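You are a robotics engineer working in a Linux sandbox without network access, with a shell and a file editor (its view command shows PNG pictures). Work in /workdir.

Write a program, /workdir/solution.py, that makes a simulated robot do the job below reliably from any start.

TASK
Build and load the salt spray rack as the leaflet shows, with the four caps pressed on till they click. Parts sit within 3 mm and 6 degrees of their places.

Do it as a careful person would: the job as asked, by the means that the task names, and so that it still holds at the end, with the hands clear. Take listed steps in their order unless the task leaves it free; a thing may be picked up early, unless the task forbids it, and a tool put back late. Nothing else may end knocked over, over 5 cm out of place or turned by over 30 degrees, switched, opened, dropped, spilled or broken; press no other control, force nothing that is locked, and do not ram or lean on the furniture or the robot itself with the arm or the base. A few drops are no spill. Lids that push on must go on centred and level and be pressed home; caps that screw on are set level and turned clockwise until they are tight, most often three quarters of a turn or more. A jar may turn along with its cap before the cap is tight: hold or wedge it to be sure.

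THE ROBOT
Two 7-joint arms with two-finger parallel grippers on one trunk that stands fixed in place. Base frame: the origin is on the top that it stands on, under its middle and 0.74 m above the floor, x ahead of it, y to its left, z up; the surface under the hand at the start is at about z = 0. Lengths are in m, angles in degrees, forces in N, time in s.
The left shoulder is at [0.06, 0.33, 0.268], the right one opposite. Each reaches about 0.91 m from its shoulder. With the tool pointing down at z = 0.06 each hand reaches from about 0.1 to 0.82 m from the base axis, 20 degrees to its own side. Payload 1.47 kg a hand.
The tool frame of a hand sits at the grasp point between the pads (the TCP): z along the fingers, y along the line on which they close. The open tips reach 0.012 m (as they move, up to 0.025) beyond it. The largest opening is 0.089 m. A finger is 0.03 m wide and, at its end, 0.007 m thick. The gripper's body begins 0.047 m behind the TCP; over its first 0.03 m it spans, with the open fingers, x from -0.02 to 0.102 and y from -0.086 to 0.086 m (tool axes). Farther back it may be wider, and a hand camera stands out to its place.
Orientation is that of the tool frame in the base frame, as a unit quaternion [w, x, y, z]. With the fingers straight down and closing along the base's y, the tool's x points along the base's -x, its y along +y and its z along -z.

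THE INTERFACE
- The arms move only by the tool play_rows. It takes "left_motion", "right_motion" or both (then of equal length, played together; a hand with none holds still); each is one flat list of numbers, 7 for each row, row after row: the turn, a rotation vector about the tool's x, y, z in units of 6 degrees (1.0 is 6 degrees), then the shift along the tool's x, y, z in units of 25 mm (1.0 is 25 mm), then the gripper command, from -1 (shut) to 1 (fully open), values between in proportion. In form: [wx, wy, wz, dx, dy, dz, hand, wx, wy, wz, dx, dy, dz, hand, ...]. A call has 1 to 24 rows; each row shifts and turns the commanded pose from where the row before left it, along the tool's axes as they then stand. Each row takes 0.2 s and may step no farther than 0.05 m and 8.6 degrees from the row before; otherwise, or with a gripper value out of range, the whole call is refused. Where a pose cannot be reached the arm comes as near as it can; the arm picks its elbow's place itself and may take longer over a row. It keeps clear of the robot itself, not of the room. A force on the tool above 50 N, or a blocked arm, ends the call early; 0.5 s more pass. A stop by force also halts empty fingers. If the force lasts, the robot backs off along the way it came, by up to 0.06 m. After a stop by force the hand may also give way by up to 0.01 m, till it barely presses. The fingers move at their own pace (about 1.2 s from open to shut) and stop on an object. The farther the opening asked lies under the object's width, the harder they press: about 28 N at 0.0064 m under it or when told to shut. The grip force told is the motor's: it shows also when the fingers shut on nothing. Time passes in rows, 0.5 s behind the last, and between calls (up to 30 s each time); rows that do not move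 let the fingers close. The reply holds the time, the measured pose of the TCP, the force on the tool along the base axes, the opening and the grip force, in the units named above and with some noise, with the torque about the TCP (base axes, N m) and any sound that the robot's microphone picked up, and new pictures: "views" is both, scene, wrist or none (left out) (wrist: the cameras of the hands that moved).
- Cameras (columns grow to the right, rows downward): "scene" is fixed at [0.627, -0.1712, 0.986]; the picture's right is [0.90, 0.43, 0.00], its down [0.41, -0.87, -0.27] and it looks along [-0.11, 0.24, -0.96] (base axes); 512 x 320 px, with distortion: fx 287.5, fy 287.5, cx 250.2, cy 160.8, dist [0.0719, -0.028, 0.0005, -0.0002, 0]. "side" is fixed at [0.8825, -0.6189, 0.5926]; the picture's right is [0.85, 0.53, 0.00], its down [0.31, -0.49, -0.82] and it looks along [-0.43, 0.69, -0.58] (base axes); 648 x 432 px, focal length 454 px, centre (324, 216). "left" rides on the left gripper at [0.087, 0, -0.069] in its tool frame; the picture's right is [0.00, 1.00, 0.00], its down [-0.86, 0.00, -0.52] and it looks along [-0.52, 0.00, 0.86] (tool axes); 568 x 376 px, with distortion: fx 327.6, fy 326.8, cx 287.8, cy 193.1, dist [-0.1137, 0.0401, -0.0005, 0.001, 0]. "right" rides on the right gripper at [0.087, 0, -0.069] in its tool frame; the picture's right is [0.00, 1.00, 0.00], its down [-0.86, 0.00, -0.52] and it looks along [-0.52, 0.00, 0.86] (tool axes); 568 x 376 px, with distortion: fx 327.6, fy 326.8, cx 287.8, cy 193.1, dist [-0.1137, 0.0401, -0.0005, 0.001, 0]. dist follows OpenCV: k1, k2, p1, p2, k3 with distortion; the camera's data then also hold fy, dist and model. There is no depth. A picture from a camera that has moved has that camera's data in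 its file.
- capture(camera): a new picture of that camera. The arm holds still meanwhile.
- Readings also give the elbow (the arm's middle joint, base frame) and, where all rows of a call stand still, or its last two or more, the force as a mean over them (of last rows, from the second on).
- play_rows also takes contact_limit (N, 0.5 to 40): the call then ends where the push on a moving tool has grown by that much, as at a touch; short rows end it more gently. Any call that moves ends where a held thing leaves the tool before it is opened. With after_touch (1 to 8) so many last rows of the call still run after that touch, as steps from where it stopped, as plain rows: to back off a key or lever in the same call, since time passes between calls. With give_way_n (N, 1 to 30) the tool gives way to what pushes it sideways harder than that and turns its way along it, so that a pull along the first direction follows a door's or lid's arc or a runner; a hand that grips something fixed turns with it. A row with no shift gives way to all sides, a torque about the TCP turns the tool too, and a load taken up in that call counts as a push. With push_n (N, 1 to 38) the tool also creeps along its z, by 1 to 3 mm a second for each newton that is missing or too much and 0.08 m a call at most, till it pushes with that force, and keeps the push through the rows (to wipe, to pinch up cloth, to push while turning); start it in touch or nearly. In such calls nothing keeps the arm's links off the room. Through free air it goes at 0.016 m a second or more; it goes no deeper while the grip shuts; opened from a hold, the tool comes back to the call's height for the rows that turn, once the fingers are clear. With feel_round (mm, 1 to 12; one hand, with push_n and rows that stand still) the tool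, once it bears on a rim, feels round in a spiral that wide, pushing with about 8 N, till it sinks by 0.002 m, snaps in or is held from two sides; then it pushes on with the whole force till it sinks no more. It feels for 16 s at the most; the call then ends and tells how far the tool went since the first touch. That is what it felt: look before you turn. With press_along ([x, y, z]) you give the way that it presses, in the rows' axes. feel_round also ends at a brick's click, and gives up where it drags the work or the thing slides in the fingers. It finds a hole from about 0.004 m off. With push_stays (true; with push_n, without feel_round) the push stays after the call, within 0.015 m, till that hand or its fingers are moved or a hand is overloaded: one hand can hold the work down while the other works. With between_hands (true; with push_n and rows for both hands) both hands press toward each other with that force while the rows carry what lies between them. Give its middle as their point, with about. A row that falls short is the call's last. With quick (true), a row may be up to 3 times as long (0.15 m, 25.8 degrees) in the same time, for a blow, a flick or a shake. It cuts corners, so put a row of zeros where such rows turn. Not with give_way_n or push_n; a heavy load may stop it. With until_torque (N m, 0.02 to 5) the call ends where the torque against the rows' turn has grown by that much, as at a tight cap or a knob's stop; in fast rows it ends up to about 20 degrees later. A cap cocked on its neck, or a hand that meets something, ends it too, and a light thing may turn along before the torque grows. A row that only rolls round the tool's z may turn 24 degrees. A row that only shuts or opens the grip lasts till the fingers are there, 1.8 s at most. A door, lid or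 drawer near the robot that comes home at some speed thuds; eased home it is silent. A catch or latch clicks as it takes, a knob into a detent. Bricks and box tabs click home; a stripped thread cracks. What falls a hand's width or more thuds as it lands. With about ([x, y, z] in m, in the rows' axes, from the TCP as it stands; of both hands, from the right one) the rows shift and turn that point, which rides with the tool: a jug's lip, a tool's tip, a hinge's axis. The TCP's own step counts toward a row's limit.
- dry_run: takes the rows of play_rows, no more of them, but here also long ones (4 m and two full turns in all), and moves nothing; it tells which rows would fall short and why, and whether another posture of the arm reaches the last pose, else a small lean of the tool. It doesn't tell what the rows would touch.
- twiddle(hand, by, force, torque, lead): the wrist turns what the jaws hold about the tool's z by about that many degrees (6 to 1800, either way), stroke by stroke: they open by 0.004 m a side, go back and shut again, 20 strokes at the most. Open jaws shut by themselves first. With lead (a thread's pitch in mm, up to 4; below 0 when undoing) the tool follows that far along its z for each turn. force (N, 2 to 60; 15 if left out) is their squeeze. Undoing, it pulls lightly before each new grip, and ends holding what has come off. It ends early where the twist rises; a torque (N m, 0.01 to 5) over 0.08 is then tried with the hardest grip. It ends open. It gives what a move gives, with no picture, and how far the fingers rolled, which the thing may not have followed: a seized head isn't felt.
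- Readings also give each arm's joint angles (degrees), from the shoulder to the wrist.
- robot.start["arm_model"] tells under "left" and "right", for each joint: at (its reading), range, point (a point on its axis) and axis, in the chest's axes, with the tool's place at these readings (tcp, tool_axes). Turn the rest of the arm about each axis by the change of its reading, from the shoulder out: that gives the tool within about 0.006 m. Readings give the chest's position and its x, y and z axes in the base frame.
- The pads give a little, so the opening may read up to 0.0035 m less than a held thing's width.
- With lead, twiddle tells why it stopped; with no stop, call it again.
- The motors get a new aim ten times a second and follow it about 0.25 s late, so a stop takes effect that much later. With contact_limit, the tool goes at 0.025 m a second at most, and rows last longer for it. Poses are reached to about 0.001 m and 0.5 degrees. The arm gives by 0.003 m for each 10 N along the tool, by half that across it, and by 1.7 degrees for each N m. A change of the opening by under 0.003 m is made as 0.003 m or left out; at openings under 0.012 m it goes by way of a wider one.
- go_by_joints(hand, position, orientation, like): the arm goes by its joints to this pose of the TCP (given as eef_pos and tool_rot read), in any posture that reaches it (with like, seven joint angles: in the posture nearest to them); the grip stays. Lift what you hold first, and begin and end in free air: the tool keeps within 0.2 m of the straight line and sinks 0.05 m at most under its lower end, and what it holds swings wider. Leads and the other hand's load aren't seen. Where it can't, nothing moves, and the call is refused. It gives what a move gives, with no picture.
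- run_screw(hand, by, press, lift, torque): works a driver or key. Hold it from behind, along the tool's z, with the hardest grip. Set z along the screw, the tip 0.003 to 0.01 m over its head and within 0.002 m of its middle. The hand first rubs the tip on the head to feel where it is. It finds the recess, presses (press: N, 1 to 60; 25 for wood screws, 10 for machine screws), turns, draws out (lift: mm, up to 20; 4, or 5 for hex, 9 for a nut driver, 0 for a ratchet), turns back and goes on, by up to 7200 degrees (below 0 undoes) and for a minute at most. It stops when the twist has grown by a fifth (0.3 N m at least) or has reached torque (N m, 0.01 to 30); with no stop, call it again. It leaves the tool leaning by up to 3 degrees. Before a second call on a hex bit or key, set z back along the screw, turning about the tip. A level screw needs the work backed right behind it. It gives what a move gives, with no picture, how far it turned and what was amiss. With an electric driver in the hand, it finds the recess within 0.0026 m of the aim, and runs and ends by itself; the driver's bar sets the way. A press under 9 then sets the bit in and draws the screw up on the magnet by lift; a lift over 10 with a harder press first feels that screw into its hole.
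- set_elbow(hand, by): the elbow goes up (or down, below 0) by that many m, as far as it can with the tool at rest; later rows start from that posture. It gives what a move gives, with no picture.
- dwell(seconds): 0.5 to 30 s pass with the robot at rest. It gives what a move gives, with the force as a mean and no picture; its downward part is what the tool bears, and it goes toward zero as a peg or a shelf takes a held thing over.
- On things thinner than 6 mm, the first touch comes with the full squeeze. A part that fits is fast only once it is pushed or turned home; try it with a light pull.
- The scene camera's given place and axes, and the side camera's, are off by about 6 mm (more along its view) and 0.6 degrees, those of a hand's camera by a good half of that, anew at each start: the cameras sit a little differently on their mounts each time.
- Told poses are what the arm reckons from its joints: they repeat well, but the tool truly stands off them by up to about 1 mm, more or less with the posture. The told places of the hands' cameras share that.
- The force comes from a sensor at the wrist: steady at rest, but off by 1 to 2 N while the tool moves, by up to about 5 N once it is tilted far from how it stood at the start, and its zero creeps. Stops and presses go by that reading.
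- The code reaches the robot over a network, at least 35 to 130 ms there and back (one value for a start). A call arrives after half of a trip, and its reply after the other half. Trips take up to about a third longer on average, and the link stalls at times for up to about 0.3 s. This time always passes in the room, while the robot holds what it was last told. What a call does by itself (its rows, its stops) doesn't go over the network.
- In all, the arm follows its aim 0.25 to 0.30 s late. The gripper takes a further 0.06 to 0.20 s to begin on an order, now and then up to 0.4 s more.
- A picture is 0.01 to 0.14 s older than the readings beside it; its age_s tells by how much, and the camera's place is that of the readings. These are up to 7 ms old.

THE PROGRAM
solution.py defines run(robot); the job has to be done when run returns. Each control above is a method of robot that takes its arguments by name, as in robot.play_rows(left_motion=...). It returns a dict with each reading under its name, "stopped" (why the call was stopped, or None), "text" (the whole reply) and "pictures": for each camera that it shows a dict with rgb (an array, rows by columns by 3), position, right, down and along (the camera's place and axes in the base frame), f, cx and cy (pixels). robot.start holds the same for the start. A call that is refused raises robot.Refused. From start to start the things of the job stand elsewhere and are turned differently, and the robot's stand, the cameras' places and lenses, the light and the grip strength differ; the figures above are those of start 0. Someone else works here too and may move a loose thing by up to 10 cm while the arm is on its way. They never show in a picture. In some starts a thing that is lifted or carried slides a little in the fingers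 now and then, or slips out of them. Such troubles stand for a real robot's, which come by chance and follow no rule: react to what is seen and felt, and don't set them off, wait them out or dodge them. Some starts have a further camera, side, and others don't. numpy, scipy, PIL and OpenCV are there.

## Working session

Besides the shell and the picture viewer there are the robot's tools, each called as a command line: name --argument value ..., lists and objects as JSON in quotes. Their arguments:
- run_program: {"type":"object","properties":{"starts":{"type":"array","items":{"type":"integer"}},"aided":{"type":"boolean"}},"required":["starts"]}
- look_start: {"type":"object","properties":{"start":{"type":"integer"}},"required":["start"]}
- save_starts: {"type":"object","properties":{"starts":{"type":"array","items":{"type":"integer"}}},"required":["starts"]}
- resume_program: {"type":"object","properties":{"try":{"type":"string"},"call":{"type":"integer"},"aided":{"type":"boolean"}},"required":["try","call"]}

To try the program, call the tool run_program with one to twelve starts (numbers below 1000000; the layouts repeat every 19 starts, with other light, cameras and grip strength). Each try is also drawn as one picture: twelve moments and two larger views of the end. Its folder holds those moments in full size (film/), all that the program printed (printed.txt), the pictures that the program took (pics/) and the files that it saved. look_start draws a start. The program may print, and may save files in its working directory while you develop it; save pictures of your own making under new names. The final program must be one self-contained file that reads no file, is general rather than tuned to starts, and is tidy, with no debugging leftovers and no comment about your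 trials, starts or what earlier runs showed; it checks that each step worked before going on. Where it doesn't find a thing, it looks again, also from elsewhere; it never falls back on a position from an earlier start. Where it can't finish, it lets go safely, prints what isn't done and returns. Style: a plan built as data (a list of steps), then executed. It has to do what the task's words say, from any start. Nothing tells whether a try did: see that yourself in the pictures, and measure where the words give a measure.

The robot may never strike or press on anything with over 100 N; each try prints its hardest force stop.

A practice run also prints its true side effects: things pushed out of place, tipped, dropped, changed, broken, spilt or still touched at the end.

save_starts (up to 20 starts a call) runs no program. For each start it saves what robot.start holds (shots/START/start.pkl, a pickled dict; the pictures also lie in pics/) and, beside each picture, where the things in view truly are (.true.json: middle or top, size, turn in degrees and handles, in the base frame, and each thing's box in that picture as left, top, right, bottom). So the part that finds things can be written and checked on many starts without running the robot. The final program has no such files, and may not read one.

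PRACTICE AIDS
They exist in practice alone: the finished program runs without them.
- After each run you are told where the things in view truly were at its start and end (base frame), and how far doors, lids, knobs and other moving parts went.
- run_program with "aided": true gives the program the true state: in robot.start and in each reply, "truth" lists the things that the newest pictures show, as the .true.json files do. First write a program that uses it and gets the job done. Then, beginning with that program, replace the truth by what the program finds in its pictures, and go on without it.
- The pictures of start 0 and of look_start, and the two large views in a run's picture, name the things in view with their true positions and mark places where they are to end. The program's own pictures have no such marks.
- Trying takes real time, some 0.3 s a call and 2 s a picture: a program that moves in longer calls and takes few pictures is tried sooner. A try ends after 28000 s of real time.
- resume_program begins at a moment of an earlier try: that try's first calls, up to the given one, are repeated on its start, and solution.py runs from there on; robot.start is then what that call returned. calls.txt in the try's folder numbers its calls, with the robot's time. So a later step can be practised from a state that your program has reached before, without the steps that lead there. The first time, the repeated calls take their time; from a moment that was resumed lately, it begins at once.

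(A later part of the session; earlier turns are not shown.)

View /workdir/tmp/v.png

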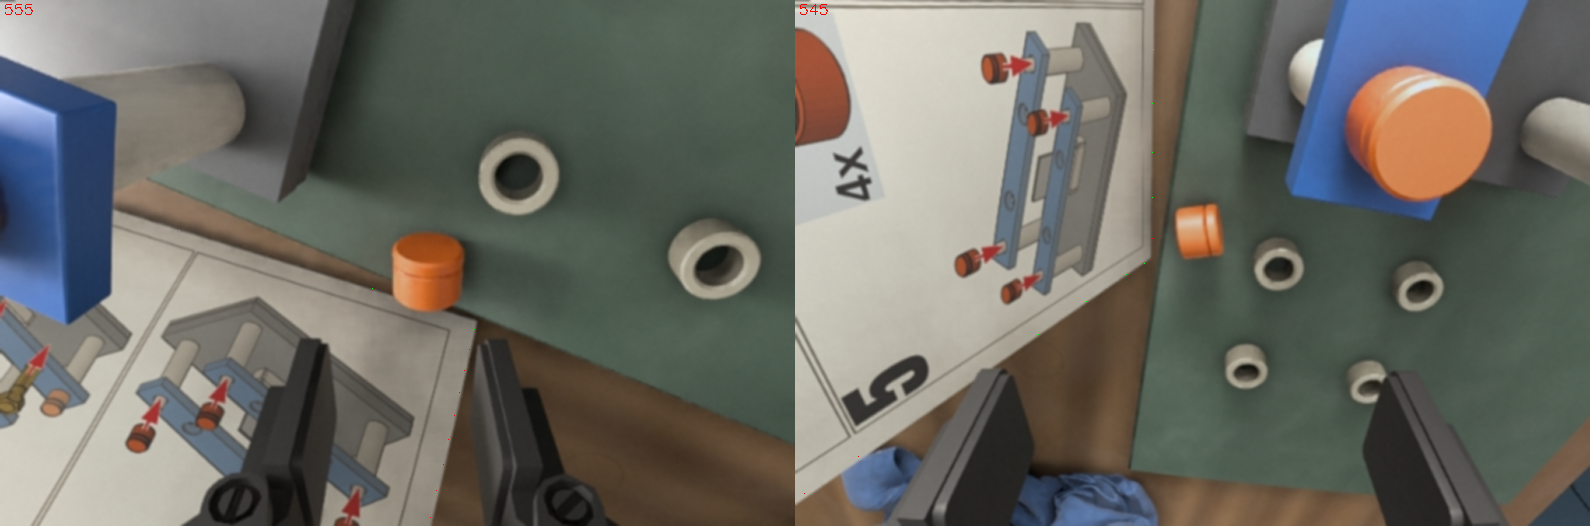

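```bash
cd /workdir && grep -A14 "> feel_in.*cap" runs/009_start58/log.txt | grep "  \. \|press" | sed 's/  */ /g; s/stopped in row.*/STOP/; s/ w 0.*[0-9] / /' | cut -c1-70 | paste -sd' ' | fold -w 3000; grep -A6 "> feel_in.*bolt" runs/009_start58/log.txt | grep "  \. \|< feel" | sed 's/  */ /g; s/stopped in row.*/STOP/' | paste -sd' '; grep -B3 "> feel_in.*\(bolt\|cap\)" runs/009_start58/log.txt | grep "track\|carry" | sed 's/  */ /g' | cut -c1-90; grep "sight.*bolt" runs/009_start58/log.txt | sed 's/  */ /g' | cut -c1-150
```

```text
 449 > feel_in right near right cap pressed on P[0. 0. 0.] [0, 0]  454 . r [ 396.2 -145.7 145.9] F [-0.6, -0.3, -0.1] STOP  454 > press right P[ 396.6 -145.8 137.3]  456 . r [ 397.9 -145.2 145.4] F [-2.3, -0.9, 9.6]   459 . r [ 397.8 -144.9 137. ] F [-1.0, -0.9, 9.5]   460 . r [ 398.1 -145.2 136.7] F [-1.0, -1.4, 14.5]   461 . r [ 396.6 -145.2 135.5] F [-1.4, -0.9, 17.9] snap   462 < press True   465 > verify near right cap pressed on [v465]  465 sight near right cap pressed on [v465] cap[ 395. -145.9 113.7] t0  465 > attempt near left cap pressed on  490 > feel_in right near left cap pressed on P[0. 0. 0.] [0, 0]  495 . r [394.2 46. 148.8] F [-0.4, -0.7, 0.1] STOP  495 > press right P[394.6 46. 139.5]  500 . r [395.1 47.1 139.9] F [-1.5, -1.2, 10.0]   501 . r [395.6 47.3 139.3] F [-1.6, -1.4, 14.4]   502 . r [395.4 46.2 139.2] F [-1.9, -1.9, 17.8]   503 . r [395.5 46.2 139. ] F [-1.7, -2.3, 22.5]   504 . r [395.2 45.8 136. ] F [-0.5, -3.0, 22.1] snap   505 < press True   508 > verify near left cap pressed on [v508]  508 sight near left cap pressed on [v508] cap[395.4 44.8 113. ] t0 s1  508 > attempt far right cap pressed on  535 > feel_in right far right cap pressed on P[0. 0. 0.] [0, 0]  540 . r [ 488.1 -145.5 147.4] F [-0.9, -0.3, 0.8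] STOP  540 > press right P[ 487.2 -145.4 137. ]  545 . r [ 488.8 -144.9 137.6] F [-1.4, -1.2, 9.3]   546 . r [ 487.5 -144.9 137.4] F [-1.3, -1.1, 11.9]   547 . r [ 488.7 -145.1 136.7] F [-1.7, -1.6, 16.6] snap   548 < press True   551 > verify far right cap pressed on [v551]  551 sight far right cap pressed on [v551] cap[ 485.2 -145.5 113.6] t0  551 > attempt far left cap pressed on  560 > take far left cap pressed on cap[ 675.9 -313.8 9.2] t180 s0.99  725 > feel_in left far left cap pressed on P[0. 0. 0.] [0, 0]  730 . l [486.1 46.2 148.6] F [-0.2, -0.1, -0.8] STOP  730 > press left P[486.4 46.8 138.7]  732 . l [487.5 46.8 147.8] F [-1.2, 0.1, 6.7]   735 . l [487.3 46. 138.9] F [-0.6, 1.1, 6.9]   736 . l [487.6 46.1 138.6] F [-0.9, 0.7, 10.9]   737 . l [486.7 45.9 138. ] F [-0.5, -0.7, 14.2]   738 . l [487.2 45.8 137.6] F [-0.9, -0.7, 17.8]   739 . l [487.8 45.8 137.2] F [-1.6, -0.3, 22.4]   740 . l [485.9 45.8 134.7] F [-1.6, -1.2, 22.6] snap   741 < press True   744 > verify far left cap pressed on [v744]  744 sight far left cap pressed on [v744] cap[483.6 44.3 113.2] t0 s1.
 770 . l [393.4 -96. 129.5] F [0.3, 0.5, 0.0] w 0.0241 STOP  770 < feel_in True   801 . l [395.1 -5.8 132.9] F [0.5, 1.2, -0.2] w 0.0241 STOP  801 < feel_in True   833 . l [484.5 -94. 131.9] F [-0.2, 0.0, -0.2] w 0.0241 STOP  833 < feel_in True   863 . l [486.6 -5.6 129.4] F [-0.9, 0.4, 0.1] w 0.0241 STOP  863 < feel_in True 
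 449 track cap [v449] d[0. 0. 0.] r[ 0. -0. -0.] s0.00
 449 carry_rack base[440.6 -51. 22.8] t0 s0.55 by [ 0.5 -0.6 0. ] yaw 0.09
 490 track cap [v490] d[-0.4 -0. 2.7] r[ 0. -0.1 -0. ] s1.00
 490 carry_rack base[440.4 -49.8 22.8] t0 s0.55 by [-0.2 1.2 0. ] yaw 0.09
 535 track cap [v535] d[ 0.1 -0.1 -0.5] r[ 0. 0.3 -0. ] s1.00
 535 carry_rack base[440.6 -50.7 22.8] t0 s0.55 by [ 0.2 -1. 0. ] yaw 0.09
 725 track cap [v725] d[-1. -0.1 1.6] r[-0. 0.3 0. ] s0.84
 725 carry_rack base[439.5 -50.3 22.8] t0 s0.55 by [-1.1 0.4 0. ] yaw 0.09
 767 track black bolt [v767] d[-1.8 -0.2 2.9] r[-0.1 -0. 0. ] s0.93
 767 carry_rack base[440. -49.7 22.8] t0 s0.55 by [0.5 0.7 0. ] yaw 0.09
 796 track yellow bolt [v796] d[-1.1 -0.2 4.6] r[-0. -0.1 -0. ] s0.87
 796 carry_rack base[440. -50.7 22.8] t0 s0.55 by [-0. -1. -0.] yaw 0.09
 828 track yellow bolt [v828] d[ 0.2 -0.1 1.7] r[-0. -0.5 0. ] s0.75
 828 carry_rack base[439.8 -49.5 22.8] t0 s0.55 by [-0.3 1.1 0. ] yaw 0.09
 860 track black bolt [v860] d[-0.3 0. 0. ] r[-0.1 0. 0. ] s0.67
 860 carry_rack base[439.6 -50.9 22.8] t0 s0.55 by [-0.2 -1.4 0. ] yaw 0.09
 773 sight black bolt into the near rail [v773] black bolt[395.1 -95.9 84.7] t0 s0.89 off [ 0.1 -1.4 -0.2]
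 804 sight yellow bolt into the near rail [v804] yellow bolt[395. -6. 84.5] t0 s0.96 off [ 0.1 -0.5 -0.2]
 836 sight yellow bolt into the far rail [v836] yellow bolt[484.9 -95. 84.9] t0 s0.95 off [ 0. -0.8 -0.1]
 866 sight black bolt into the far rail [v866] black bolt[484.7 -5.5 84.4] t0 s0.86 off [ 0.3 0.2 -0.3]
 876 sight black bolt into the near rail [v869, v873, v876] black bolt[393.3 -97.5 87. ] t0 s0.89 off [-1.3 -1.7 2. ]
 884 sight black bolt into the near rail [v879, v884] black bolt[394.4 -97.3 84.4] t0 s0.89 off [-0.2 -1.6 -0.6]
 884 sight yellow bolt into the near rail [v869, v873, v876] yellow bolt[393.1 -7.7 85.8] t1 s0.86 off [-1.3 -2. 1.2]
 884 sight yellow bolt into the far rail [v869, v873, v876] yellow bolt[485.2 -97.1 85.1] t0 s0.90 off [ 0.6 -1.5 0.1]
 884 sight black bolt into the far rail [v869, v873, v876] black bolt[485.9 -6.2 84.4] t0 s0.80 off [ 1.4 -0.6 -0.3]
```

```bash
cd /workdir && ls . src tmp runs && wc -l src/* && cat src/a_geometry.py src/b_parts.py
```

```text
.:
build.sh
dev.py
pics
runs
shots
solution.py
src
start0
tmp

runs:
002_start3
003_start0
004_start0
005_start1
006_start20
006_start21
006_start23
006_start25
006_start28
006_start31
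007_start39
007_start40
007_start41
007_start42
007_start43
007_start45
007_start46
007_start49
007_start51
007_start53
007_start54
007_start55
008_start57
009_start57
009_start58
009_start59
009_start63

src:
a_geometry.py
b_parts.py
c_vision.py
d_arm.py
e_bench.py
f_job.py
g_build.py

tmp:
ba.py
cal.pkl
col.py
data.py
e0r.npy
ed.py
geo.py
leaf.png
lib0.py
lib1.py
m2.py
m3.py
mont.py
o.py
o1.txt
o2.txt
rep.py
replay.py
scene0.png
scene1.png
scene2.png
side0.png
side1.png
side2.png
sol.py
sum6.py
survey_script.py
t1.py
t10.py
t2.py
t3.py
t4.py
t5.py
t6.py
t7.py
t8.py
t9.py
v.png
  140 src/a_geometry.py
  199 src/b_parts.py
  305 src/c_vision.py
  149 src/d_arm.py
  125 src/e_bench.py
  201 src/f_job.py
  368 src/g_build.py
 1487 total
"""Builds and loads the salt spray rack with two arms and their hand cameras.

PLAN lists the leaflet's steps. For each of them the part is found, taken,
stood upright if need be, put in and checked. Lengths are in m, angles in
degrees, and a pose is a 4 x 4 matrix in the robot's base frame.
"""
from dataclasses import dataclass, field
from itertools import combinations, compress, islice, product

import cv2
import numpy as np
from numpy.linalg import inv, norm
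from scipy.spatial import cKDTree
from scipy.spatial.transform import Rotation

# ------------------------------------------------------------------ geometry

X, Y, Z = np.eye(3)


def pose(position=(0, 0, 0), rotation=np.eye(3)):
    result = np.eye(4)
    result[:3, :3], result[:3, 3] = rotation, position
    return result


def shift(x=0.0, y=0.0, z=0.0):
    return pose((x, y, z))


def turn(axis, degrees):
    return pose(rotation=Rotation.from_rotvec(np.radians(degrees) * axis).as_matrix())


def apply(transform, points):
    return points @ transform[:3, :3].T + transform[:3, 3]


def unit(vector):
    return vector / np.maximum(norm(vector, axis=-1, keepdims=True), 1e-12)


def angle(a, b):
    return np.degrees(np.arccos(np.clip(unit(a) @ unit(b), -1, 1)))


def rotation_vector(transform):
    return Rotation.from_matrix(transform[:3, :3]).as_rotvec()


def nudged(transform, step):
    """The pose moved by a shift and a rotation vector, both in its own axes."""
    return transform @ pose(step[:3], Rotation.from_rotvec(step[3:]).as_matrix())


def difference(a, b):
    """The step that nudges pose a into pose b."""
    relative = inv(a) @ b
    return np.r_[relative[:3, 3], rotation_vector(relative)]


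def swing(a, b):
    """The least rotation that brings direction a onto direction b."""
    return turn(unit(np.cross(a, b)), angle(a, b))


def levelled(transform, height):
    """The pose set upright at a height, with its heading kept."""
    return pose((*transform[:2, 3], height), (swing(transform[:3, 2], Z) @ transform)[:3, :3])


def ramp(value, low, high):
    return np.clip((value - low) / (high - low), 0, 1)


class Prism:
    """A convex solid between two heights, with a polygon for its section."""

    def __init__(self, corners, bottom, top):
        self.corners, self.bottom, self.top = np.array(corners, float), bottom, top
        self.vertices = np.array([(*c, z) for z in {bottom, top} for c in self.corners])
        along = unit(np.roll(self.corners, -1, 0) - self.corners)
        self.normals = np.c_[along[:, 1], -along[:, 0]]
        self.offsets = (self.normals * self.corners).sum(1)

    def distance(self, points):
        """How far points lie outside it; below zero inside."""
        across = (points[:, :2] @ self.normals.T - self.offsets).max(1)
        upright = np.maximum(self.bottom - points[:, 2], points[:, 2] - self.top)
        outside = np.hypot(np.maximum(across, 0), np.maximum(upright, 0))
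        return outside + np.minimum(np.maximum(across, upright), 0)

    def probes(self, grow):
        """A few points on each face of the solid, once it is grown or shrunk by that much."""
        middle = np.r_[self.corners.mean(0), (self.bottom + self.top) / 2]
        half = np.maximum(np.ptp(self.vertices, axis=0) / 2 + grow, 0)
        if len(self.corners) == 4:
            faces = [np.roll((side, a, b), axis) for axis in range(3)
                     for side, a, b in product((-1, 1), (-0.6, 0, 0.6), (-0.5, 0.5))]
        else:
            ring = rod(2, 0, 0, sides=8).corners
            faces = [(*c, z) for c in ring for z in (-0.6, 0, 0.6)] + [(*c / 2, z) for c in ring[::2] for z in (-1, 1)]
        return middle + half * faces


def block(x0, x1, y0, y1, bottom, top):
    return Prism([(x0, y0), (x1, y0), (x1, y1), (x0, y1)], bottom, top)


def slab(width, length, bottom, top):
    return block(-width / 2, width / 2, -length / 2, length / 2, bottom, top)


def rod(diameter, bottom, top, sides=24, at=(0, 0)):
    round_about = np.arange(sides) * 2 * np.pi / sides
    return Prism(diameter / 2 * np.c_[np.cos(round_about), np.sin(round_about)] + at, bottom, top)


def distance(solids, points):
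    return np.min([solid.distance(points) for solid in solids], axis=0)


def skin(solids, spacing=0.004):
    """Points strewn evenly over the solids' surface."""
    vertices = np.vstack([solid.vertices for solid in solids])
    low, size = vertices.min(0) - 0.001, np.ptp(vertices, axis=0) + 0.002
    points = low + size * (np.arange(40000)[:, None] * (0.819173, 0.671044, 0.549700) % 1)
    on_surface = abs(distance(solids, points)) < 0.001
    area = on_surface.mean() * size.prod() / 0.002
    return points[on_surface][:int(np.clip(area / spacing ** 2, 200, 2500))]


def lattice(area, step, height):
    """Points in rows and columns between two corners."""
    return np.stack(np.meshgrid(*(np.arange(a, b, step) for a, b in zip(*area)), [height]), -1)[:, :, 0]


def around(point, reach):
    return point[:2] - reach, point[:2] + reach


# ---------------------------------------------------------------------- hand

HAND = [block(-0.022, 0.024, -0.053, 0.053, -0.085, -0.047), block(-0.040, 0.040, -0.053, 0.053, -0.160, -0.085),
        block(-0.058, 0, -0.018, 0.018, -0.122, -0.082), block(0, 0.113, -0.017, 0.017, -0.125, -0.066),
        rod(0.100, -0.300, -0.160, sides=8)]
WIDEST = 0.0888


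def finger_reach(opening):
    """How far the finger tips stand beyond the TCP."""
    return np.interp(opening, (0.022, 0.033, 0.045, 0.060, WIDEST), (0.0247, 0.0242, 0.0235, 0.0222, 0.012))


def fingers(opening):
    """Both fingers with their knuckles, as solids in the tool frame."""
    tip, inner = finger_reach(opening), opening / 2
    spans = [(0.015, inner + 0.008, tip - 0.006, tip), (0.015, inner + 0.016, tip - 0.055, tip - 0.006),
             (0.019, 0.054 + 0.8 * inner, -0.075, tip - 0.055)]
    return [block(-half, half, *sorted((side * inner, side * outer)), low, high)
            for half, outer, low, high in spans for side in (-1, 1)]


@dataclass(eq=False)
class Grasp:
    """A hold on a part: "top" can build it in, "foot" leaves the top to the other hand, "spare" only shifts it."""
    role: str
    pose: np.ndarray        # of the tool, in the part's frame
    width: float
    lean: float


def grasps(role, tips, approach, closing, width, period):
    """The holds with the finger tips at a point, for each turn of the part and each lean of the hand."""
    upright = pose(tips, np.c_[np.cross(closing, approach), closing, approach])
    flips = (0,) if approach[2] else (0, 180)
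    return [Grasp(role, turn(Z, spin) @ upright @ turn(Z, flip) @ turn(Y, lean) @ shift(z=-finger_reach(width)), width, lean)
            for spin, flip, lean in product(range(0, 360, period), flips, (0, -12, 12, -24, 24))]


# --------------------------------------------------------------------- parts

MAT_TOP = 0.010
BASE_MIDDLE = MAT_TOP + 0.012
POST_HOLES = [(x, y) for x in (-0.045, 0.045) for y in (-0.095, 0.095)]
ON_ITS_SIDE = turn(Y, 90)
UPSIDE_DOWN = turn(X, 180)

# Mixes of red, green and blue that are higher inside an outline than outside.
ANY, LIGHT, DARK, STEELY = (0, 0, 0), (0.4, 0.3, 0.3), (-0.4, -0.3, -0.3), (0, 0, 1)
BLUE, NOT_BLUE, ORANGE, YELLOW = (-1, 0, 1), (1, 0, -1), (1, -1, 0), (0, 1, -1)


class Rest:
    """A way to lie or stand: the pose over the support, the range of its turns and what shows of it."""

    def __init__(self, where, period, colour, solids, grid=0.003, looks=None):
        self.pose, self.period, self.colour, self.grid, self.looks = where, period, colour, grid, looks
        self.inside = apply(where, np.vstack([solid.probes(-0.8 * grid) for solid in solids]))
        beside = np.vstack([solid.probes(1.3 * grid) for solid in solids])
        self.outside = apply(where, beside[distance(solids, beside) > grid / 2])


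@dataclass(eq=False)
class Kind:
    """A sort of thing, in a frame at its middle whose z is up once it is built in."""
    name: str
    tint: tuple
    solids: list
    rests: list = field(default_factory=list)
    marks: list = field(default_factory=list)      # flat shapes on its top, each with its tint
    grasps: list = field(default_factory=list)
    period: int = 180                              # a turn about z after which it fits again
    depth: float = 0.0                             # how far it sinks from the first touch to its seat
    socket: object = None                          # the kind of what takes it, in the same frame

    def __post_init__(self):
        self.skin = skin(self.solids)
        self.vertices = np.vstack([solid.vertices for solid in self.solids])


@dataclass(eq=False)
class Thing:
    kind: Kind
    pose: np.ndarray
    score: float = 0.0
    looks: Kind = None      # what shows of it, if that is more than its own shape

    @property
    def position(self):
        return self.pose[:3, 3]

    @property
    def axis(self):
        return self.pose[:3, 2]

    @property
    def foot(self):
        return apply(self.pose, self.kind.vertices)[:, 2].min()

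    def distance(self, points):
        return distance(self.kind.solids, apply(inv(self.pose), points))

    def overlaps(self, other):
        return other.distance(apply(self.pose, self.kind.skin[:200] * 0.8)).min() < -0.001


def base_kind():
    plate, slot = slab(0.130, 0.240, -0.012, 0.012), slab(0.016, 0.062, 0.012, 0.026)
    marks = [(rod(0.0125, 0.012, 0.012, at=at), DARK) for at in POST_HOLES]
    return Kind("base", ANY, [plate, slot], [Rest(shift(z=0.012), 180, "grey", [plate], 0.008)], marks)


def leaflet_kind():
    rest = Rest(shift(z=0.132) @ turn(Y, -29.5), 40, "paper", [slab(0.004, 0.420, -0.150, 0)], 0.012)
    return Kind("leaflet", LIGHT, [slab(0.004, 0.420, -0.150, 0.150)], [rest])


def coupon_kind():
    """Its faces mirror what is around, so a standing one is known by its bright top edge and by its holder."""
    solids, edge = [slab(0.003, 0.050, -0.035, 0.035)], slab(0.003, 0.050, 0.035, 0.035)
    rim, slit = slab(0.016, 0.062, -0.021, -0.021), slab(0.0045, 0.052, -0.021, -0.021)
    slot = Kind("slot", LIGHT, [slab(0.016, 0.062, -0.035, -0.021)], marks=[(slit, DARK)])
    in_holder = Kind("coupon in its holder", ANY, [slab(0.003, 0.050, -0.021, 0.035), rim], marks=[(edge, STEELY)])
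    rests = [Rest(shift(z=0.035), 180, "streak", [edge], 0.002, in_holder),
             Rest(shift(z=0.0015) @ ON_ITS_SIDE, 180, "grey", solids, 0.004)]
    holds = grasps("top", 0.010 * Z, -Z, X, 0.003, 180) + grasps("foot", (0.001, 0, -0.012), X, Y, 0.050, 180)
    return Kind("coupon", ANY, solids, rests, [(edge, STEELY)], holds, 180, 0.014, slot)


def post_kind():
    solids = [rod(0.012, -0.048, -0.034), rod(0.022, -0.034, 0.026), rod(0.012, 0.026, 0.048)]
    rests = [Rest(shift(z=0.048), 0, "white", solids), Rest(shift(z=0.011) @ ON_ITS_SIDE, 360, "white", solids)]
    holds = grasps("top", 0.005 * Z, -Z, Y, 0.022, 15) + grasps("foot", (0.006, 0, -0.018), X, Y, 0.022, 15)
    hole = Kind("hole", DARK, [rod(0.0125, -0.034, -0.034)])
    return Kind("post", ANY, solids, rests, [(rod(0.012, 0.048, 0.048), LIGHT)], holds, 15, 0.014, hole)


def rail_kind():
    solids = [slab(0.034, 0.230, -0.005, 0.005)]
    holes = [(rod(size, 0.005, 0.005, at=(0, side * y)), NOT_BLUE)
             for size, y in ((0.013, 0.095), (0.0175, 0.045)) for side in (-1, 1)]
    rests = [Rest(where, 180, "blue", solids, 0.005) for where in (shift(z=0.013), shift(z=0.005), shift(z=0.017) @ ON_ITS_SIDE)]
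    holds = grasps("top", -0.004 * Z, -Z, X, 0.034, 180) + grasps("foot", (0.008, 0.04, 0), X, Z, 0.010, 180)
    ends = [(0, -0.095), (0, 0.095)]
    posts = Kind("posts", ANY, [rod(*size, at=at) for at in ends for size in ((0.022, -0.065, -0.005), (0.012, -0.005, 0.017))],
                 marks=[(rod(0.012, 0.017, 0.017, at=at), LIGHT) for at in ends])
    return Kind("rail", BLUE, solids, rests, holes, holds, 180, 0.022, posts)


def cap_kind():
    solids = [rod(0.021, -0.0085, 0.0035), rod(0.022, 0.0035, 0.0085)]
    rests = [Rest(shift(z=0.0085), 0, "orange", solids), Rest(shift(z=0.011) @ ON_ITS_SIDE, 180, "orange", solids)]
    holds = (grasps("top", -0.001 * Z, -Z, Y, 0.022, 15) + grasps("foot", -0.002 * Z, Z, Y, 0.022, 15)
             + grasps("foot", (0.007, 0, -0.017), X, Y, 0.022, 15) + grasps("spare", 0.007 * X, X, Z, 0.017, 90))
    peg = Kind("peg", NOT_BLUE, [rod(0.012, -0.0085, 0.0035)], marks=[(rod(0.012, 0.0035, 0.0035), LIGHT)])
    return Kind("cap", ORANGE, solids, rests, [], holds, 15, 0.012, peg)


def bolt_kind(colour, tint):
    solids = [rod(0.016, -0.030, 0.020), rod(0.0277, 0.020, 0.030, sides=6)]
    rests = [Rest(shift(z=0.030), 60, colour, solids), Rest(shift(z=0.030) @ UPSIDE_DOWN, 60, colour, solids),
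             Rest(shift(z=0.0102) @ turn(Y, 85) @ turn(Z, 30), 360, colour, solids)]
    holds = (grasps("top", 0.018 * Z, -Z, Y, 0.024, 60) + grasps("foot", -0.005 * Z, Z, Y, 0.016, 30)
             + grasps("foot", (0.005, 0, -0.007), X, Y, 0.016, 15))
    hole = Kind("hole", NOT_BLUE, [rod(0.0175, 0.020, 0.020)])
    return Kind(colour + " bolt", tint, solids, rests, [], holds, 60, 0.050, hole)


BASE, LEAFLET, COUPON, POST, RAIL, CAP = base_kind(), leaflet_kind(), coupon_kind(), post_kind(), rail_kind(), cap_kind()
BLACK_BOLT, YELLOW_BOLT = bolt_kind("black", DARK), bolt_kind("yellow", YELLOW)


# ---------------------------------------------------------------------- plan

@dataclass(frozen=True)
class Step:
    """A part and the place of its middle, measured from the middle of the base's top."""
    text: str
    kind: Kind
    place: tuple


def where_on_rack(x, y):
    return f"{'near' if x < 0 else 'far'} {'right' if y < 0 else 'left'}"


PLAN = [
    Step("coupon into the slot", COUPON, (0, 0, 0.035)),
    *(Step(f"{where_on_rack(x, y)} post into the base", POST, (x, y, 0.034)) for x, y in POST_HOLES),
    Step("near rail onto its posts", RAIL, (-0.045, 0, 0.065)),
    Step("far rail onto its posts", RAIL, (0.045, 0, 0.065)),
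    *(Step(f"{where_on_rack(x, y)} cap pressed on", CAP, (x, y, 0.0785)) for x, y in POST_HOLES),
    Step("black bolt into the near rail", BLACK_BOLT, (-0.045, -0.045, 0.050)),
    Step("yellow bolt into the near rail", YELLOW_BOLT, (-0.045, 0.045, 0.050)),
    Step("yellow bolt into the far rail", YELLOW_BOLT, (0.045, -0.045, 0.050)),
    Step("black bolt into the far rail", BLACK_BOLT, (0.045, 0.045, 0.050)),
]
```

```bash
cd /workdir && cat src/c_vision.py
```

```text
# -------------------------------------------------------------------- vision

def camera_pose(picture):
    return pose(picture["position"], np.array([picture[axis] for axis in ("right", "down", "along")]).T)


class Camera:
    """What is known about a hand camera beyond what the robot tells."""

    def __init__(self):
        self.error = np.zeros(6)
        self.gains = np.ones(3, np.float32)


class View:
    """One picture of a hand camera."""

    def __init__(self, picture, camera, mount, opening):
        self.camera, self.lens = camera, picture
        self.told = camera_pose(picture)
        self.tool = self.told @ inv(mount)
        self.raw = cv2.GaussianBlur(np.asarray(picture["rgb"], np.float32), (0, 0), 0.7)
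        self.say = 1 - 0.85 * ramp(self.raw.max(2), 243, 251)      # glare tells little about a colour
        self.update()
        self.cover = np.ones(self.raw.shape[:2], np.float32)
        self.cover[3:-3, 3:-3] = -1
        for solid in fingers(opening):
            self.paint(apply(self.tool, solid.vertices), 1)
        self.bare = self.cover.copy()

    def update(self):
        self.place()
        self.rgb = self.raw * self.camera.gains
        self.maps = {}

    def place(self):
        self.pose = nudged(self.told, self.camera.error)
        self.inverse = inv(self.pose)

    def flatten(self, points):
        """Points as tangents off the camera's axis, with their depths."""
        local = apply(self.inverse.astype(points.dtype), points)
        depth = np.maximum(local[..., 2], 0.005)
        return local[..., :2] / depth[..., None], depth

    def pixels(self, flat):
        k1, k2, p1, p2, _ = map(float, self.lens["dist"])
        x, y = flat[..., 0], flat[..., 1]
        r2 = np.minimum(x * x + y * y, 2)
        radial = 1 + (k1 + k2 * r2) * r2
        u = x * radial + 2 * p1 * x * y + p2 * (r2 + 2 * x * x)
        v = y * radial + 2 * p2 * x * y + p1 * (r2 + 2 * y * y)
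        return np.stack([self.lens["f"] * u + self.lens["cx"], self.lens["fy"] * v + self.lens["cy"]], -1)

    def project(self, points):
        return self.pixels(self.flatten(points)[0])

    def paint(self, corners, height):
        """Notes that all below that height is hidden where the picture shows this solid."""
        if len(corners) == 8:
            corners = np.vstack([np.linspace(a, b, 8) for a, b in combinations(corners, 2)])
        hull = cv2.convexHull(np.int32(np.clip(self.project(corners), -2000, 2000)))
        cv2.fillConvexPoly(self.cover, hull, height)
        cv2.polylines(self.cover, [hull], True, height, 5)

    def allow_for(self, things):
        """From now on, leaves out what these things may hide."""
        solids = [apply(thing.pose, solid.vertices) for thing in things for solid in thing.kind.solids]
        self.cover = np.full_like(self.bare, -1)
        for corners in sorted(solids, key=lambda corners: corners[:, 2].max()):
            self.paint(corners, corners[:, 2].max() - 0.002)
        self.cover = np.maximum(self.cover, self.bare)

    def lookup(self, image, pixels):
        column = np.clip(pixels[..., 0] + 0.5, 0, image.shape[1] - 1).astype(int)
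        row = np.clip(pixels[..., 1] + 0.5, 0, image.shape[0] - 1).astype(int)
        return image[row, column]

    def sees(self, points):
        return self.lookup(self.cover, self.project(points)) < points[..., 2]

    def likeness(self, colour):
        """For each pixel, from 0 to 1, how well it has that colour."""
        if colour not in self.maps:
            self.maps[colour] = colour_map(self.rgb, colour)
        return self.maps[colour]


def colour_map(rgb, colour):
    red, green, blue = cv2.split(rgb)
    level = np.maximum(np.maximum(red, green), blue) + 10
    redness, yellowness = (red - green) / level, (green - blue) / level
    neutral = ramp(redness, -0.07, -0.03) * ramp(redness, 0.15, 0.10) * ramp(yellowness, -0.14, -0.08)
    maps = {
        "blue": lambda: ramp(redness + yellowness, -0.14, -0.26),
        "orange": lambda: ramp(redness, 0.24, 0.32),
        "yellow": lambda: ramp(yellowness - 0.6 * np.maximum(redness, 0), 0.13, 0.20),
        "green": lambda: ramp(redness, -0.03, -0.06) * ramp(yellowness, 0.02, 0.05) * ramp(yellowness, 0.2, 0.16),
        "grey": lambda: ramp(abs(redness + yellowness), 0.16, 0.11) * ramp(yellowness - redness, 0.13, 0.08),
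        "white": lambda: neutral * ramp(level, 90, 120) * (0.4 + 0.6 * ramp(yellowness + level / 5000, 0.04, 0.06)),
        "paper": lambda: cv2.morphologyEx(cv2.medianBlur(ramp(maps["white"](), 0.5, 0.8), 5), cv2.MORPH_CLOSE, np.ones((41, 41))),
        "black": lambda: np.maximum(neutral * ramp(level, 130, 90), ramp(level, 60, 45)),
        "streak": lambda: ramp(cv2.morphologyEx(blue, cv2.MORPH_TOPHAT, np.ones((11, 11))), 8, 26)}
    return maps[colour]()


def agreement(colour, views, points, unseen=0.3):
    """How well, from 0 to 1, the views agree that a point has that colour."""
    points = np.float32(points)
    votes, voters = np.full(points.shape[:-1], 0.6 * unseen, np.float32), np.full(points.shape[:-1], 0.6, np.float32)
    for view in views:
        pixels = view.project(points)
        say = (view.lookup(view.cover, pixels) < points[..., 2]) * view.lookup(view.say, pixels)
        votes += say * view.lookup(view.likeness(colour), pixels)
        voters += say
    return votes / voters


def guesses(rest, views, spots):
    """Poses, each with a rough score, in which a thing may rest this way on one of the spots."""
    middle = rest.inside.mean(0)
    size = norm((rest.inside - middle)[:, :2], axis=1).max()
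    ring = rod(2 * size + 0.015, *[rest.inside[:, 2].max()] * 2, sides=8).vertices
    here = agreement(rest.colour, views, spots + middle)
    spots, here = spots[here > 0.42], here[here > 0.42]
    contrast = here - agreement(rest.colour, views, spots[:, None] + ring).mean(1)
    spots = spots[np.argsort(-contrast)[:min((contrast > 0.15).sum(), 1500)]]
    for yaw in np.arange(-rest.period / 2, rest.period / 2 + 0.1, np.clip(np.degrees(1.5 * rest.grid / size), 4, 15)):
        turned = turn(Z, yaw)
        likely = spots[agreement(rest.colour, views, spots[:, None] + apply(turned, rest.inside[::7])).mean(1) > 0.42]
        inside, outside = (agreement(rest.colour, views, likely[:, None] + apply(turned, probes)).mean(1)
                           for probes in (rest.inside, rest.outside))
        for score, spot in zip(inside - outside, likely):
            if score > 0.12:
                yield score, pose(spot) @ turned @ rest.pose


def search(kind, views, ground, count):
    """The likeliest sites of such things, each with the best guesses for the ways to rest there."""
    ranked = sorted(((score, where, rest) for rest in kind.rests
                     for score, where in guesses(rest, views, ground(rest.grid))), key=lambda guess: -guess[0])
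    for _ in range(count):
        if not ranked:
            return
        best, first, rest = ranked[0]
        skins = np.vstack([apply(guess[1], kind.skin[:12]) for guess in ranked])
        same = Thing(kind, first).distance(skins).reshape(-1, 12).mean(1) < 2.5 * rest.grid
        ways = {}
        for score, where, rest in compress(ranked, same):
            if score > 0.7 * best and len(ways) < 8:
                ways.setdefault((rest, round(where[2, 3], 3), round(angle(where[:3, 2], first[:3, 2]) / 60)), (rest, where))
        yield list(ways.values())
        ranked = list(compress(ranked, ~same))


def outline(thing, view, marks=True):
    """Points in sight on a thing's outline and around its marks, with their outward normals and tints."""
    kind, focal = thing.looks or thing.kind, view.lens["f"]
    facing = (view.pose[:3, 3] - thing.position) @ thing.axis > 0
    shapes = [(solid, kind.tint) for solid in kind.solids] + (kind.marks if marks and facing else [])
    hulls, loops, result = [], [], []
    for solid, _ in shapes:
        vertices = apply(thing.pose, solid.vertices)
        flat = view.flatten(vertices)[0] * focal
        order = cv2.convexHull(np.float32(flat), returnPoints=False).ravel()
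        after = np.roll(order, -1)
        lengths = norm(flat[after] - flat[order], axis=1)
        normals = unit(flat[after] - flat[order])[:, ::-1] * (1, -1)
        ends = np.cumsum(lengths)
        count = int(np.clip(ends[-1] / 2.5, 12, 100))
        stations = (np.arange(count) + 0.5) * ends[-1] / count
        side = np.searchsorted(ends, stations)
        share = ((ends[side] - stations) / lengths[side])[:, None]
        hulls.append((normals, (normals * flat[order]).sum(1)))
        loops.append((vertices[order[side]] * share + vertices[after[side]] * (1 - share), normals[side]))
    for index, (points, normals) in enumerate(loops):
        keep = view.sees(points)
        if index < len(kind.solids):
            flat = view.flatten(points)[0] * focal
            for sides, offsets in hulls[:index] + hulls[index + 1:]:
                keep &= (flat @ sides.T - offsets).max(1) > 1
        result.append((points[keep], normals[keep], np.tile(shapes[index][1], (keep.sum(), 1))))
    return [np.vstack(column) for column in zip(*result)]


def find_edges(thing, view, reach):
    """For the outline's points: how many pixels outward the picture has the edge, and how clear that is."""
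    points, normals, tints = outline(thing, view)
    if not len(points):
        return points, normals, np.zeros(0), np.zeros(0)
    steps = np.arange(-reach - 1, reach + 1.01, 0.5)
    across = view.flatten(points)[0][:, None] + normals[:, None] * steps[:, None] / view.lens["f"]
    profile = cv2.remap(view.rgb, np.float32(view.pixels(across)), None, cv2.INTER_CUBIC)
    slope = profile[:, :-2] - profile[:, 2:]
    strength = np.where(tints.any(1)[:, None], (slope * tints[:, None]).sum(2), norm(slope, axis=2) / np.sqrt(3))
    steps, rows = steps[2:-2], np.arange(len(points))
    before, here, after = strength[:, :-2], strength[:, 1:-1], strength[:, 2:]
    peaks = here * (here >= before) * (here > after) * np.exp(-(steps / reach) ** 2)
    best = peaks.argmax(1)
    before, here, after = before[rows, best], here[rows, best], after[rows, best]
    offsets = steps[best] + 0.25 * (after - before) / np.maximum(2 * here - before - after, 1e-6)
    clarity = ramp(here, 2, 8) * (peaks[rows, best] > 0)
    return points, normals, np.where(clarity > 0, offsets, 0), clarity


def sensitivity(frame, points, gradient):
    """How the offsets change as the points are carried along by a nudge of a frame."""
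    return np.c_[gradient @ frame[:3, :3], np.cross(points - frame[:3, 3], gradient) @ frame[:3, :3]]


def stiffness(thing, slack, frame=np.eye(4)):
    """The weight of a thing's former pose, from its slack in mm and degrees along a frame's axes."""
    into = np.kron(np.eye(2), frame[:3, :3].T @ thing.pose[:3, :3])
    return into.T @ np.diag((np.array(slack) * np.repeat((0.001, np.pi / 180), 3)) ** -2.0) @ into


def fit(things, views, slacks, reaches=(5, 4, 3, 2, 2, 2), frame=np.eye(4), camera=None):
    """Draws the things' outlines onto the edges in the views; with a camera, also finds how that sits."""
    former = [(thing.pose, stiffness(thing, slack, frame)) for thing, slack in zip(things, np.reshape(slacks, (-1, 6)))]
    size = 6 * len(things) + 6
    for reach in reaches:
        matrix, pull = np.zeros((size, size)), np.zeros(size)
        matrix[-6:, -6:] = np.diag(np.repeat((0.004, 0.008), 3) ** -2.0)
        if camera:
            pull[-6:] = -matrix[-6:, -6:] @ camera.error
        for index, (thing, (start, weight)) in enumerate(zip(things, former)):
            own = slice(6 * index, 6 * index + 6)
            matrix[own, own] += weight
            pull[own] -= weight @ difference(start, thing.pose)
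            matched = total = 0
            for view in views:
                points, normals, offsets, clarity = find_edges(thing, view, reach)
                flat, depth = view.flatten(points)
                gradient = np.c_[normals, -(normals * flat).sum(1)] @ view.pose[:3, :3].T
                gradient *= view.lens["f"] / depth[:, None]
                rows = np.zeros((len(points), size))
                rows[:, own] = sensitivity(thing.pose, points, gradient)
                if view.camera is camera:
                    rows[:, -6:] = -sensitivity(view.pose, points, gradient)
                trust = 0.5 * clarity / (1 + (offsets / (0.4 * reach)) ** 2)
                matrix += rows.T @ (rows * trust[:, None])
                pull += rows.T @ (trust * offsets)
                matched += (clarity * (abs(offsets) < 1.2)).sum()
                total += len(points)
            thing.score = matched / max(total, 20)
        step = np.linalg.solve(matrix, pull).reshape(-1, 6)
        for thing, own in zip(things, step):
            thing.pose = nudged(thing.pose, own)
        if camera:
            camera.error += step[-1]
            for view in views:
                view.place()


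def spill(thing, colour, views):
    """How much of what lies just outside a thing's outline has that colour too."""
    samples = [0]
    for view in views:
        points, normals, _ = outline(thing, view, marks=False)
        beyond = view.pixels(view.flatten(points)[0] + 4 * normals / view.lens["f"])
        samples += list(view.lookup(view.likeness(colour), beyond))
    return np.mean(samples)


RESTING = (5, 5, 1, 0.5, 0.5, 15)
LOOSE = (5, 5, 5, 10, 10, 15)


def settle(kind, rest, where, views, slack):
    """A guess drawn onto the pictures, scored by its edges and by its colour."""
    thing = Thing(kind, where, looks=rest.looks)
    views = [view for view in views if view.sees(apply(where, kind.skin[:50])).any()]
    fit([thing], views, slack, np.linspace(2000 * rest.grid, 2, 7))
    inside = agreement(rest.colour, views, apply(thing.pose @ inv(rest.pose), rest.inside)).mean()
    thing.score *= ramp(inside - spill(thing, rest.colour, views), 0.1, 0.5) * (1 if len(views) > 1 else 0.5)
    return thing


def detect(kind, views, ground, count):
    """All that looks like this kind of thing on some ground, the best likeness first."""
    found = []
    for ways in search(kind, views, ground, count):
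        fits = [(settle(kind, rest, where, views, RESTING), rest) for rest, where in ways]
        thing, rest = max(fits, key=lambda pair: pair[0].score)
        leaning = settle(kind, rest, thing.pose, views, LOOSE)
        found.append(leaning if leaning.score > thing.score + 0.1 else thing)
    distinct = []
    for thing in sorted(found, key=lambda thing: -thing.score):
        if all(other.distance(apply(thing.pose, kind.skin[:200])).min() > -0.001 for other in distinct):
            distinct.append(thing)
    return distinct


def mouth_side(cap, views):
    """Above zero if the views show a cap's dark mouth at its -z end, below zero if at the other."""
    verdict = 0
    for view, side in product(views, (-1, 1)):
        middle, rim = (apply(cap.pose, rod(size, *[0.0085 * side] * 2, sides=12).vertices) for size in (0.005, 0.017))
        facing = side * cap.axis @ unit(view.pose[:3, 3] - middle[0])
        if facing > 0.25 and view.sees(middle).all():
            dark, bright = (np.median(view.lookup(view.rgb[..., 0], view.project(ring))) for ring in (middle, rim))
            verdict -= side * facing ** 2 * np.clip(0.85 - dark / bright, -0.15, 0.15)
    return verdict
```

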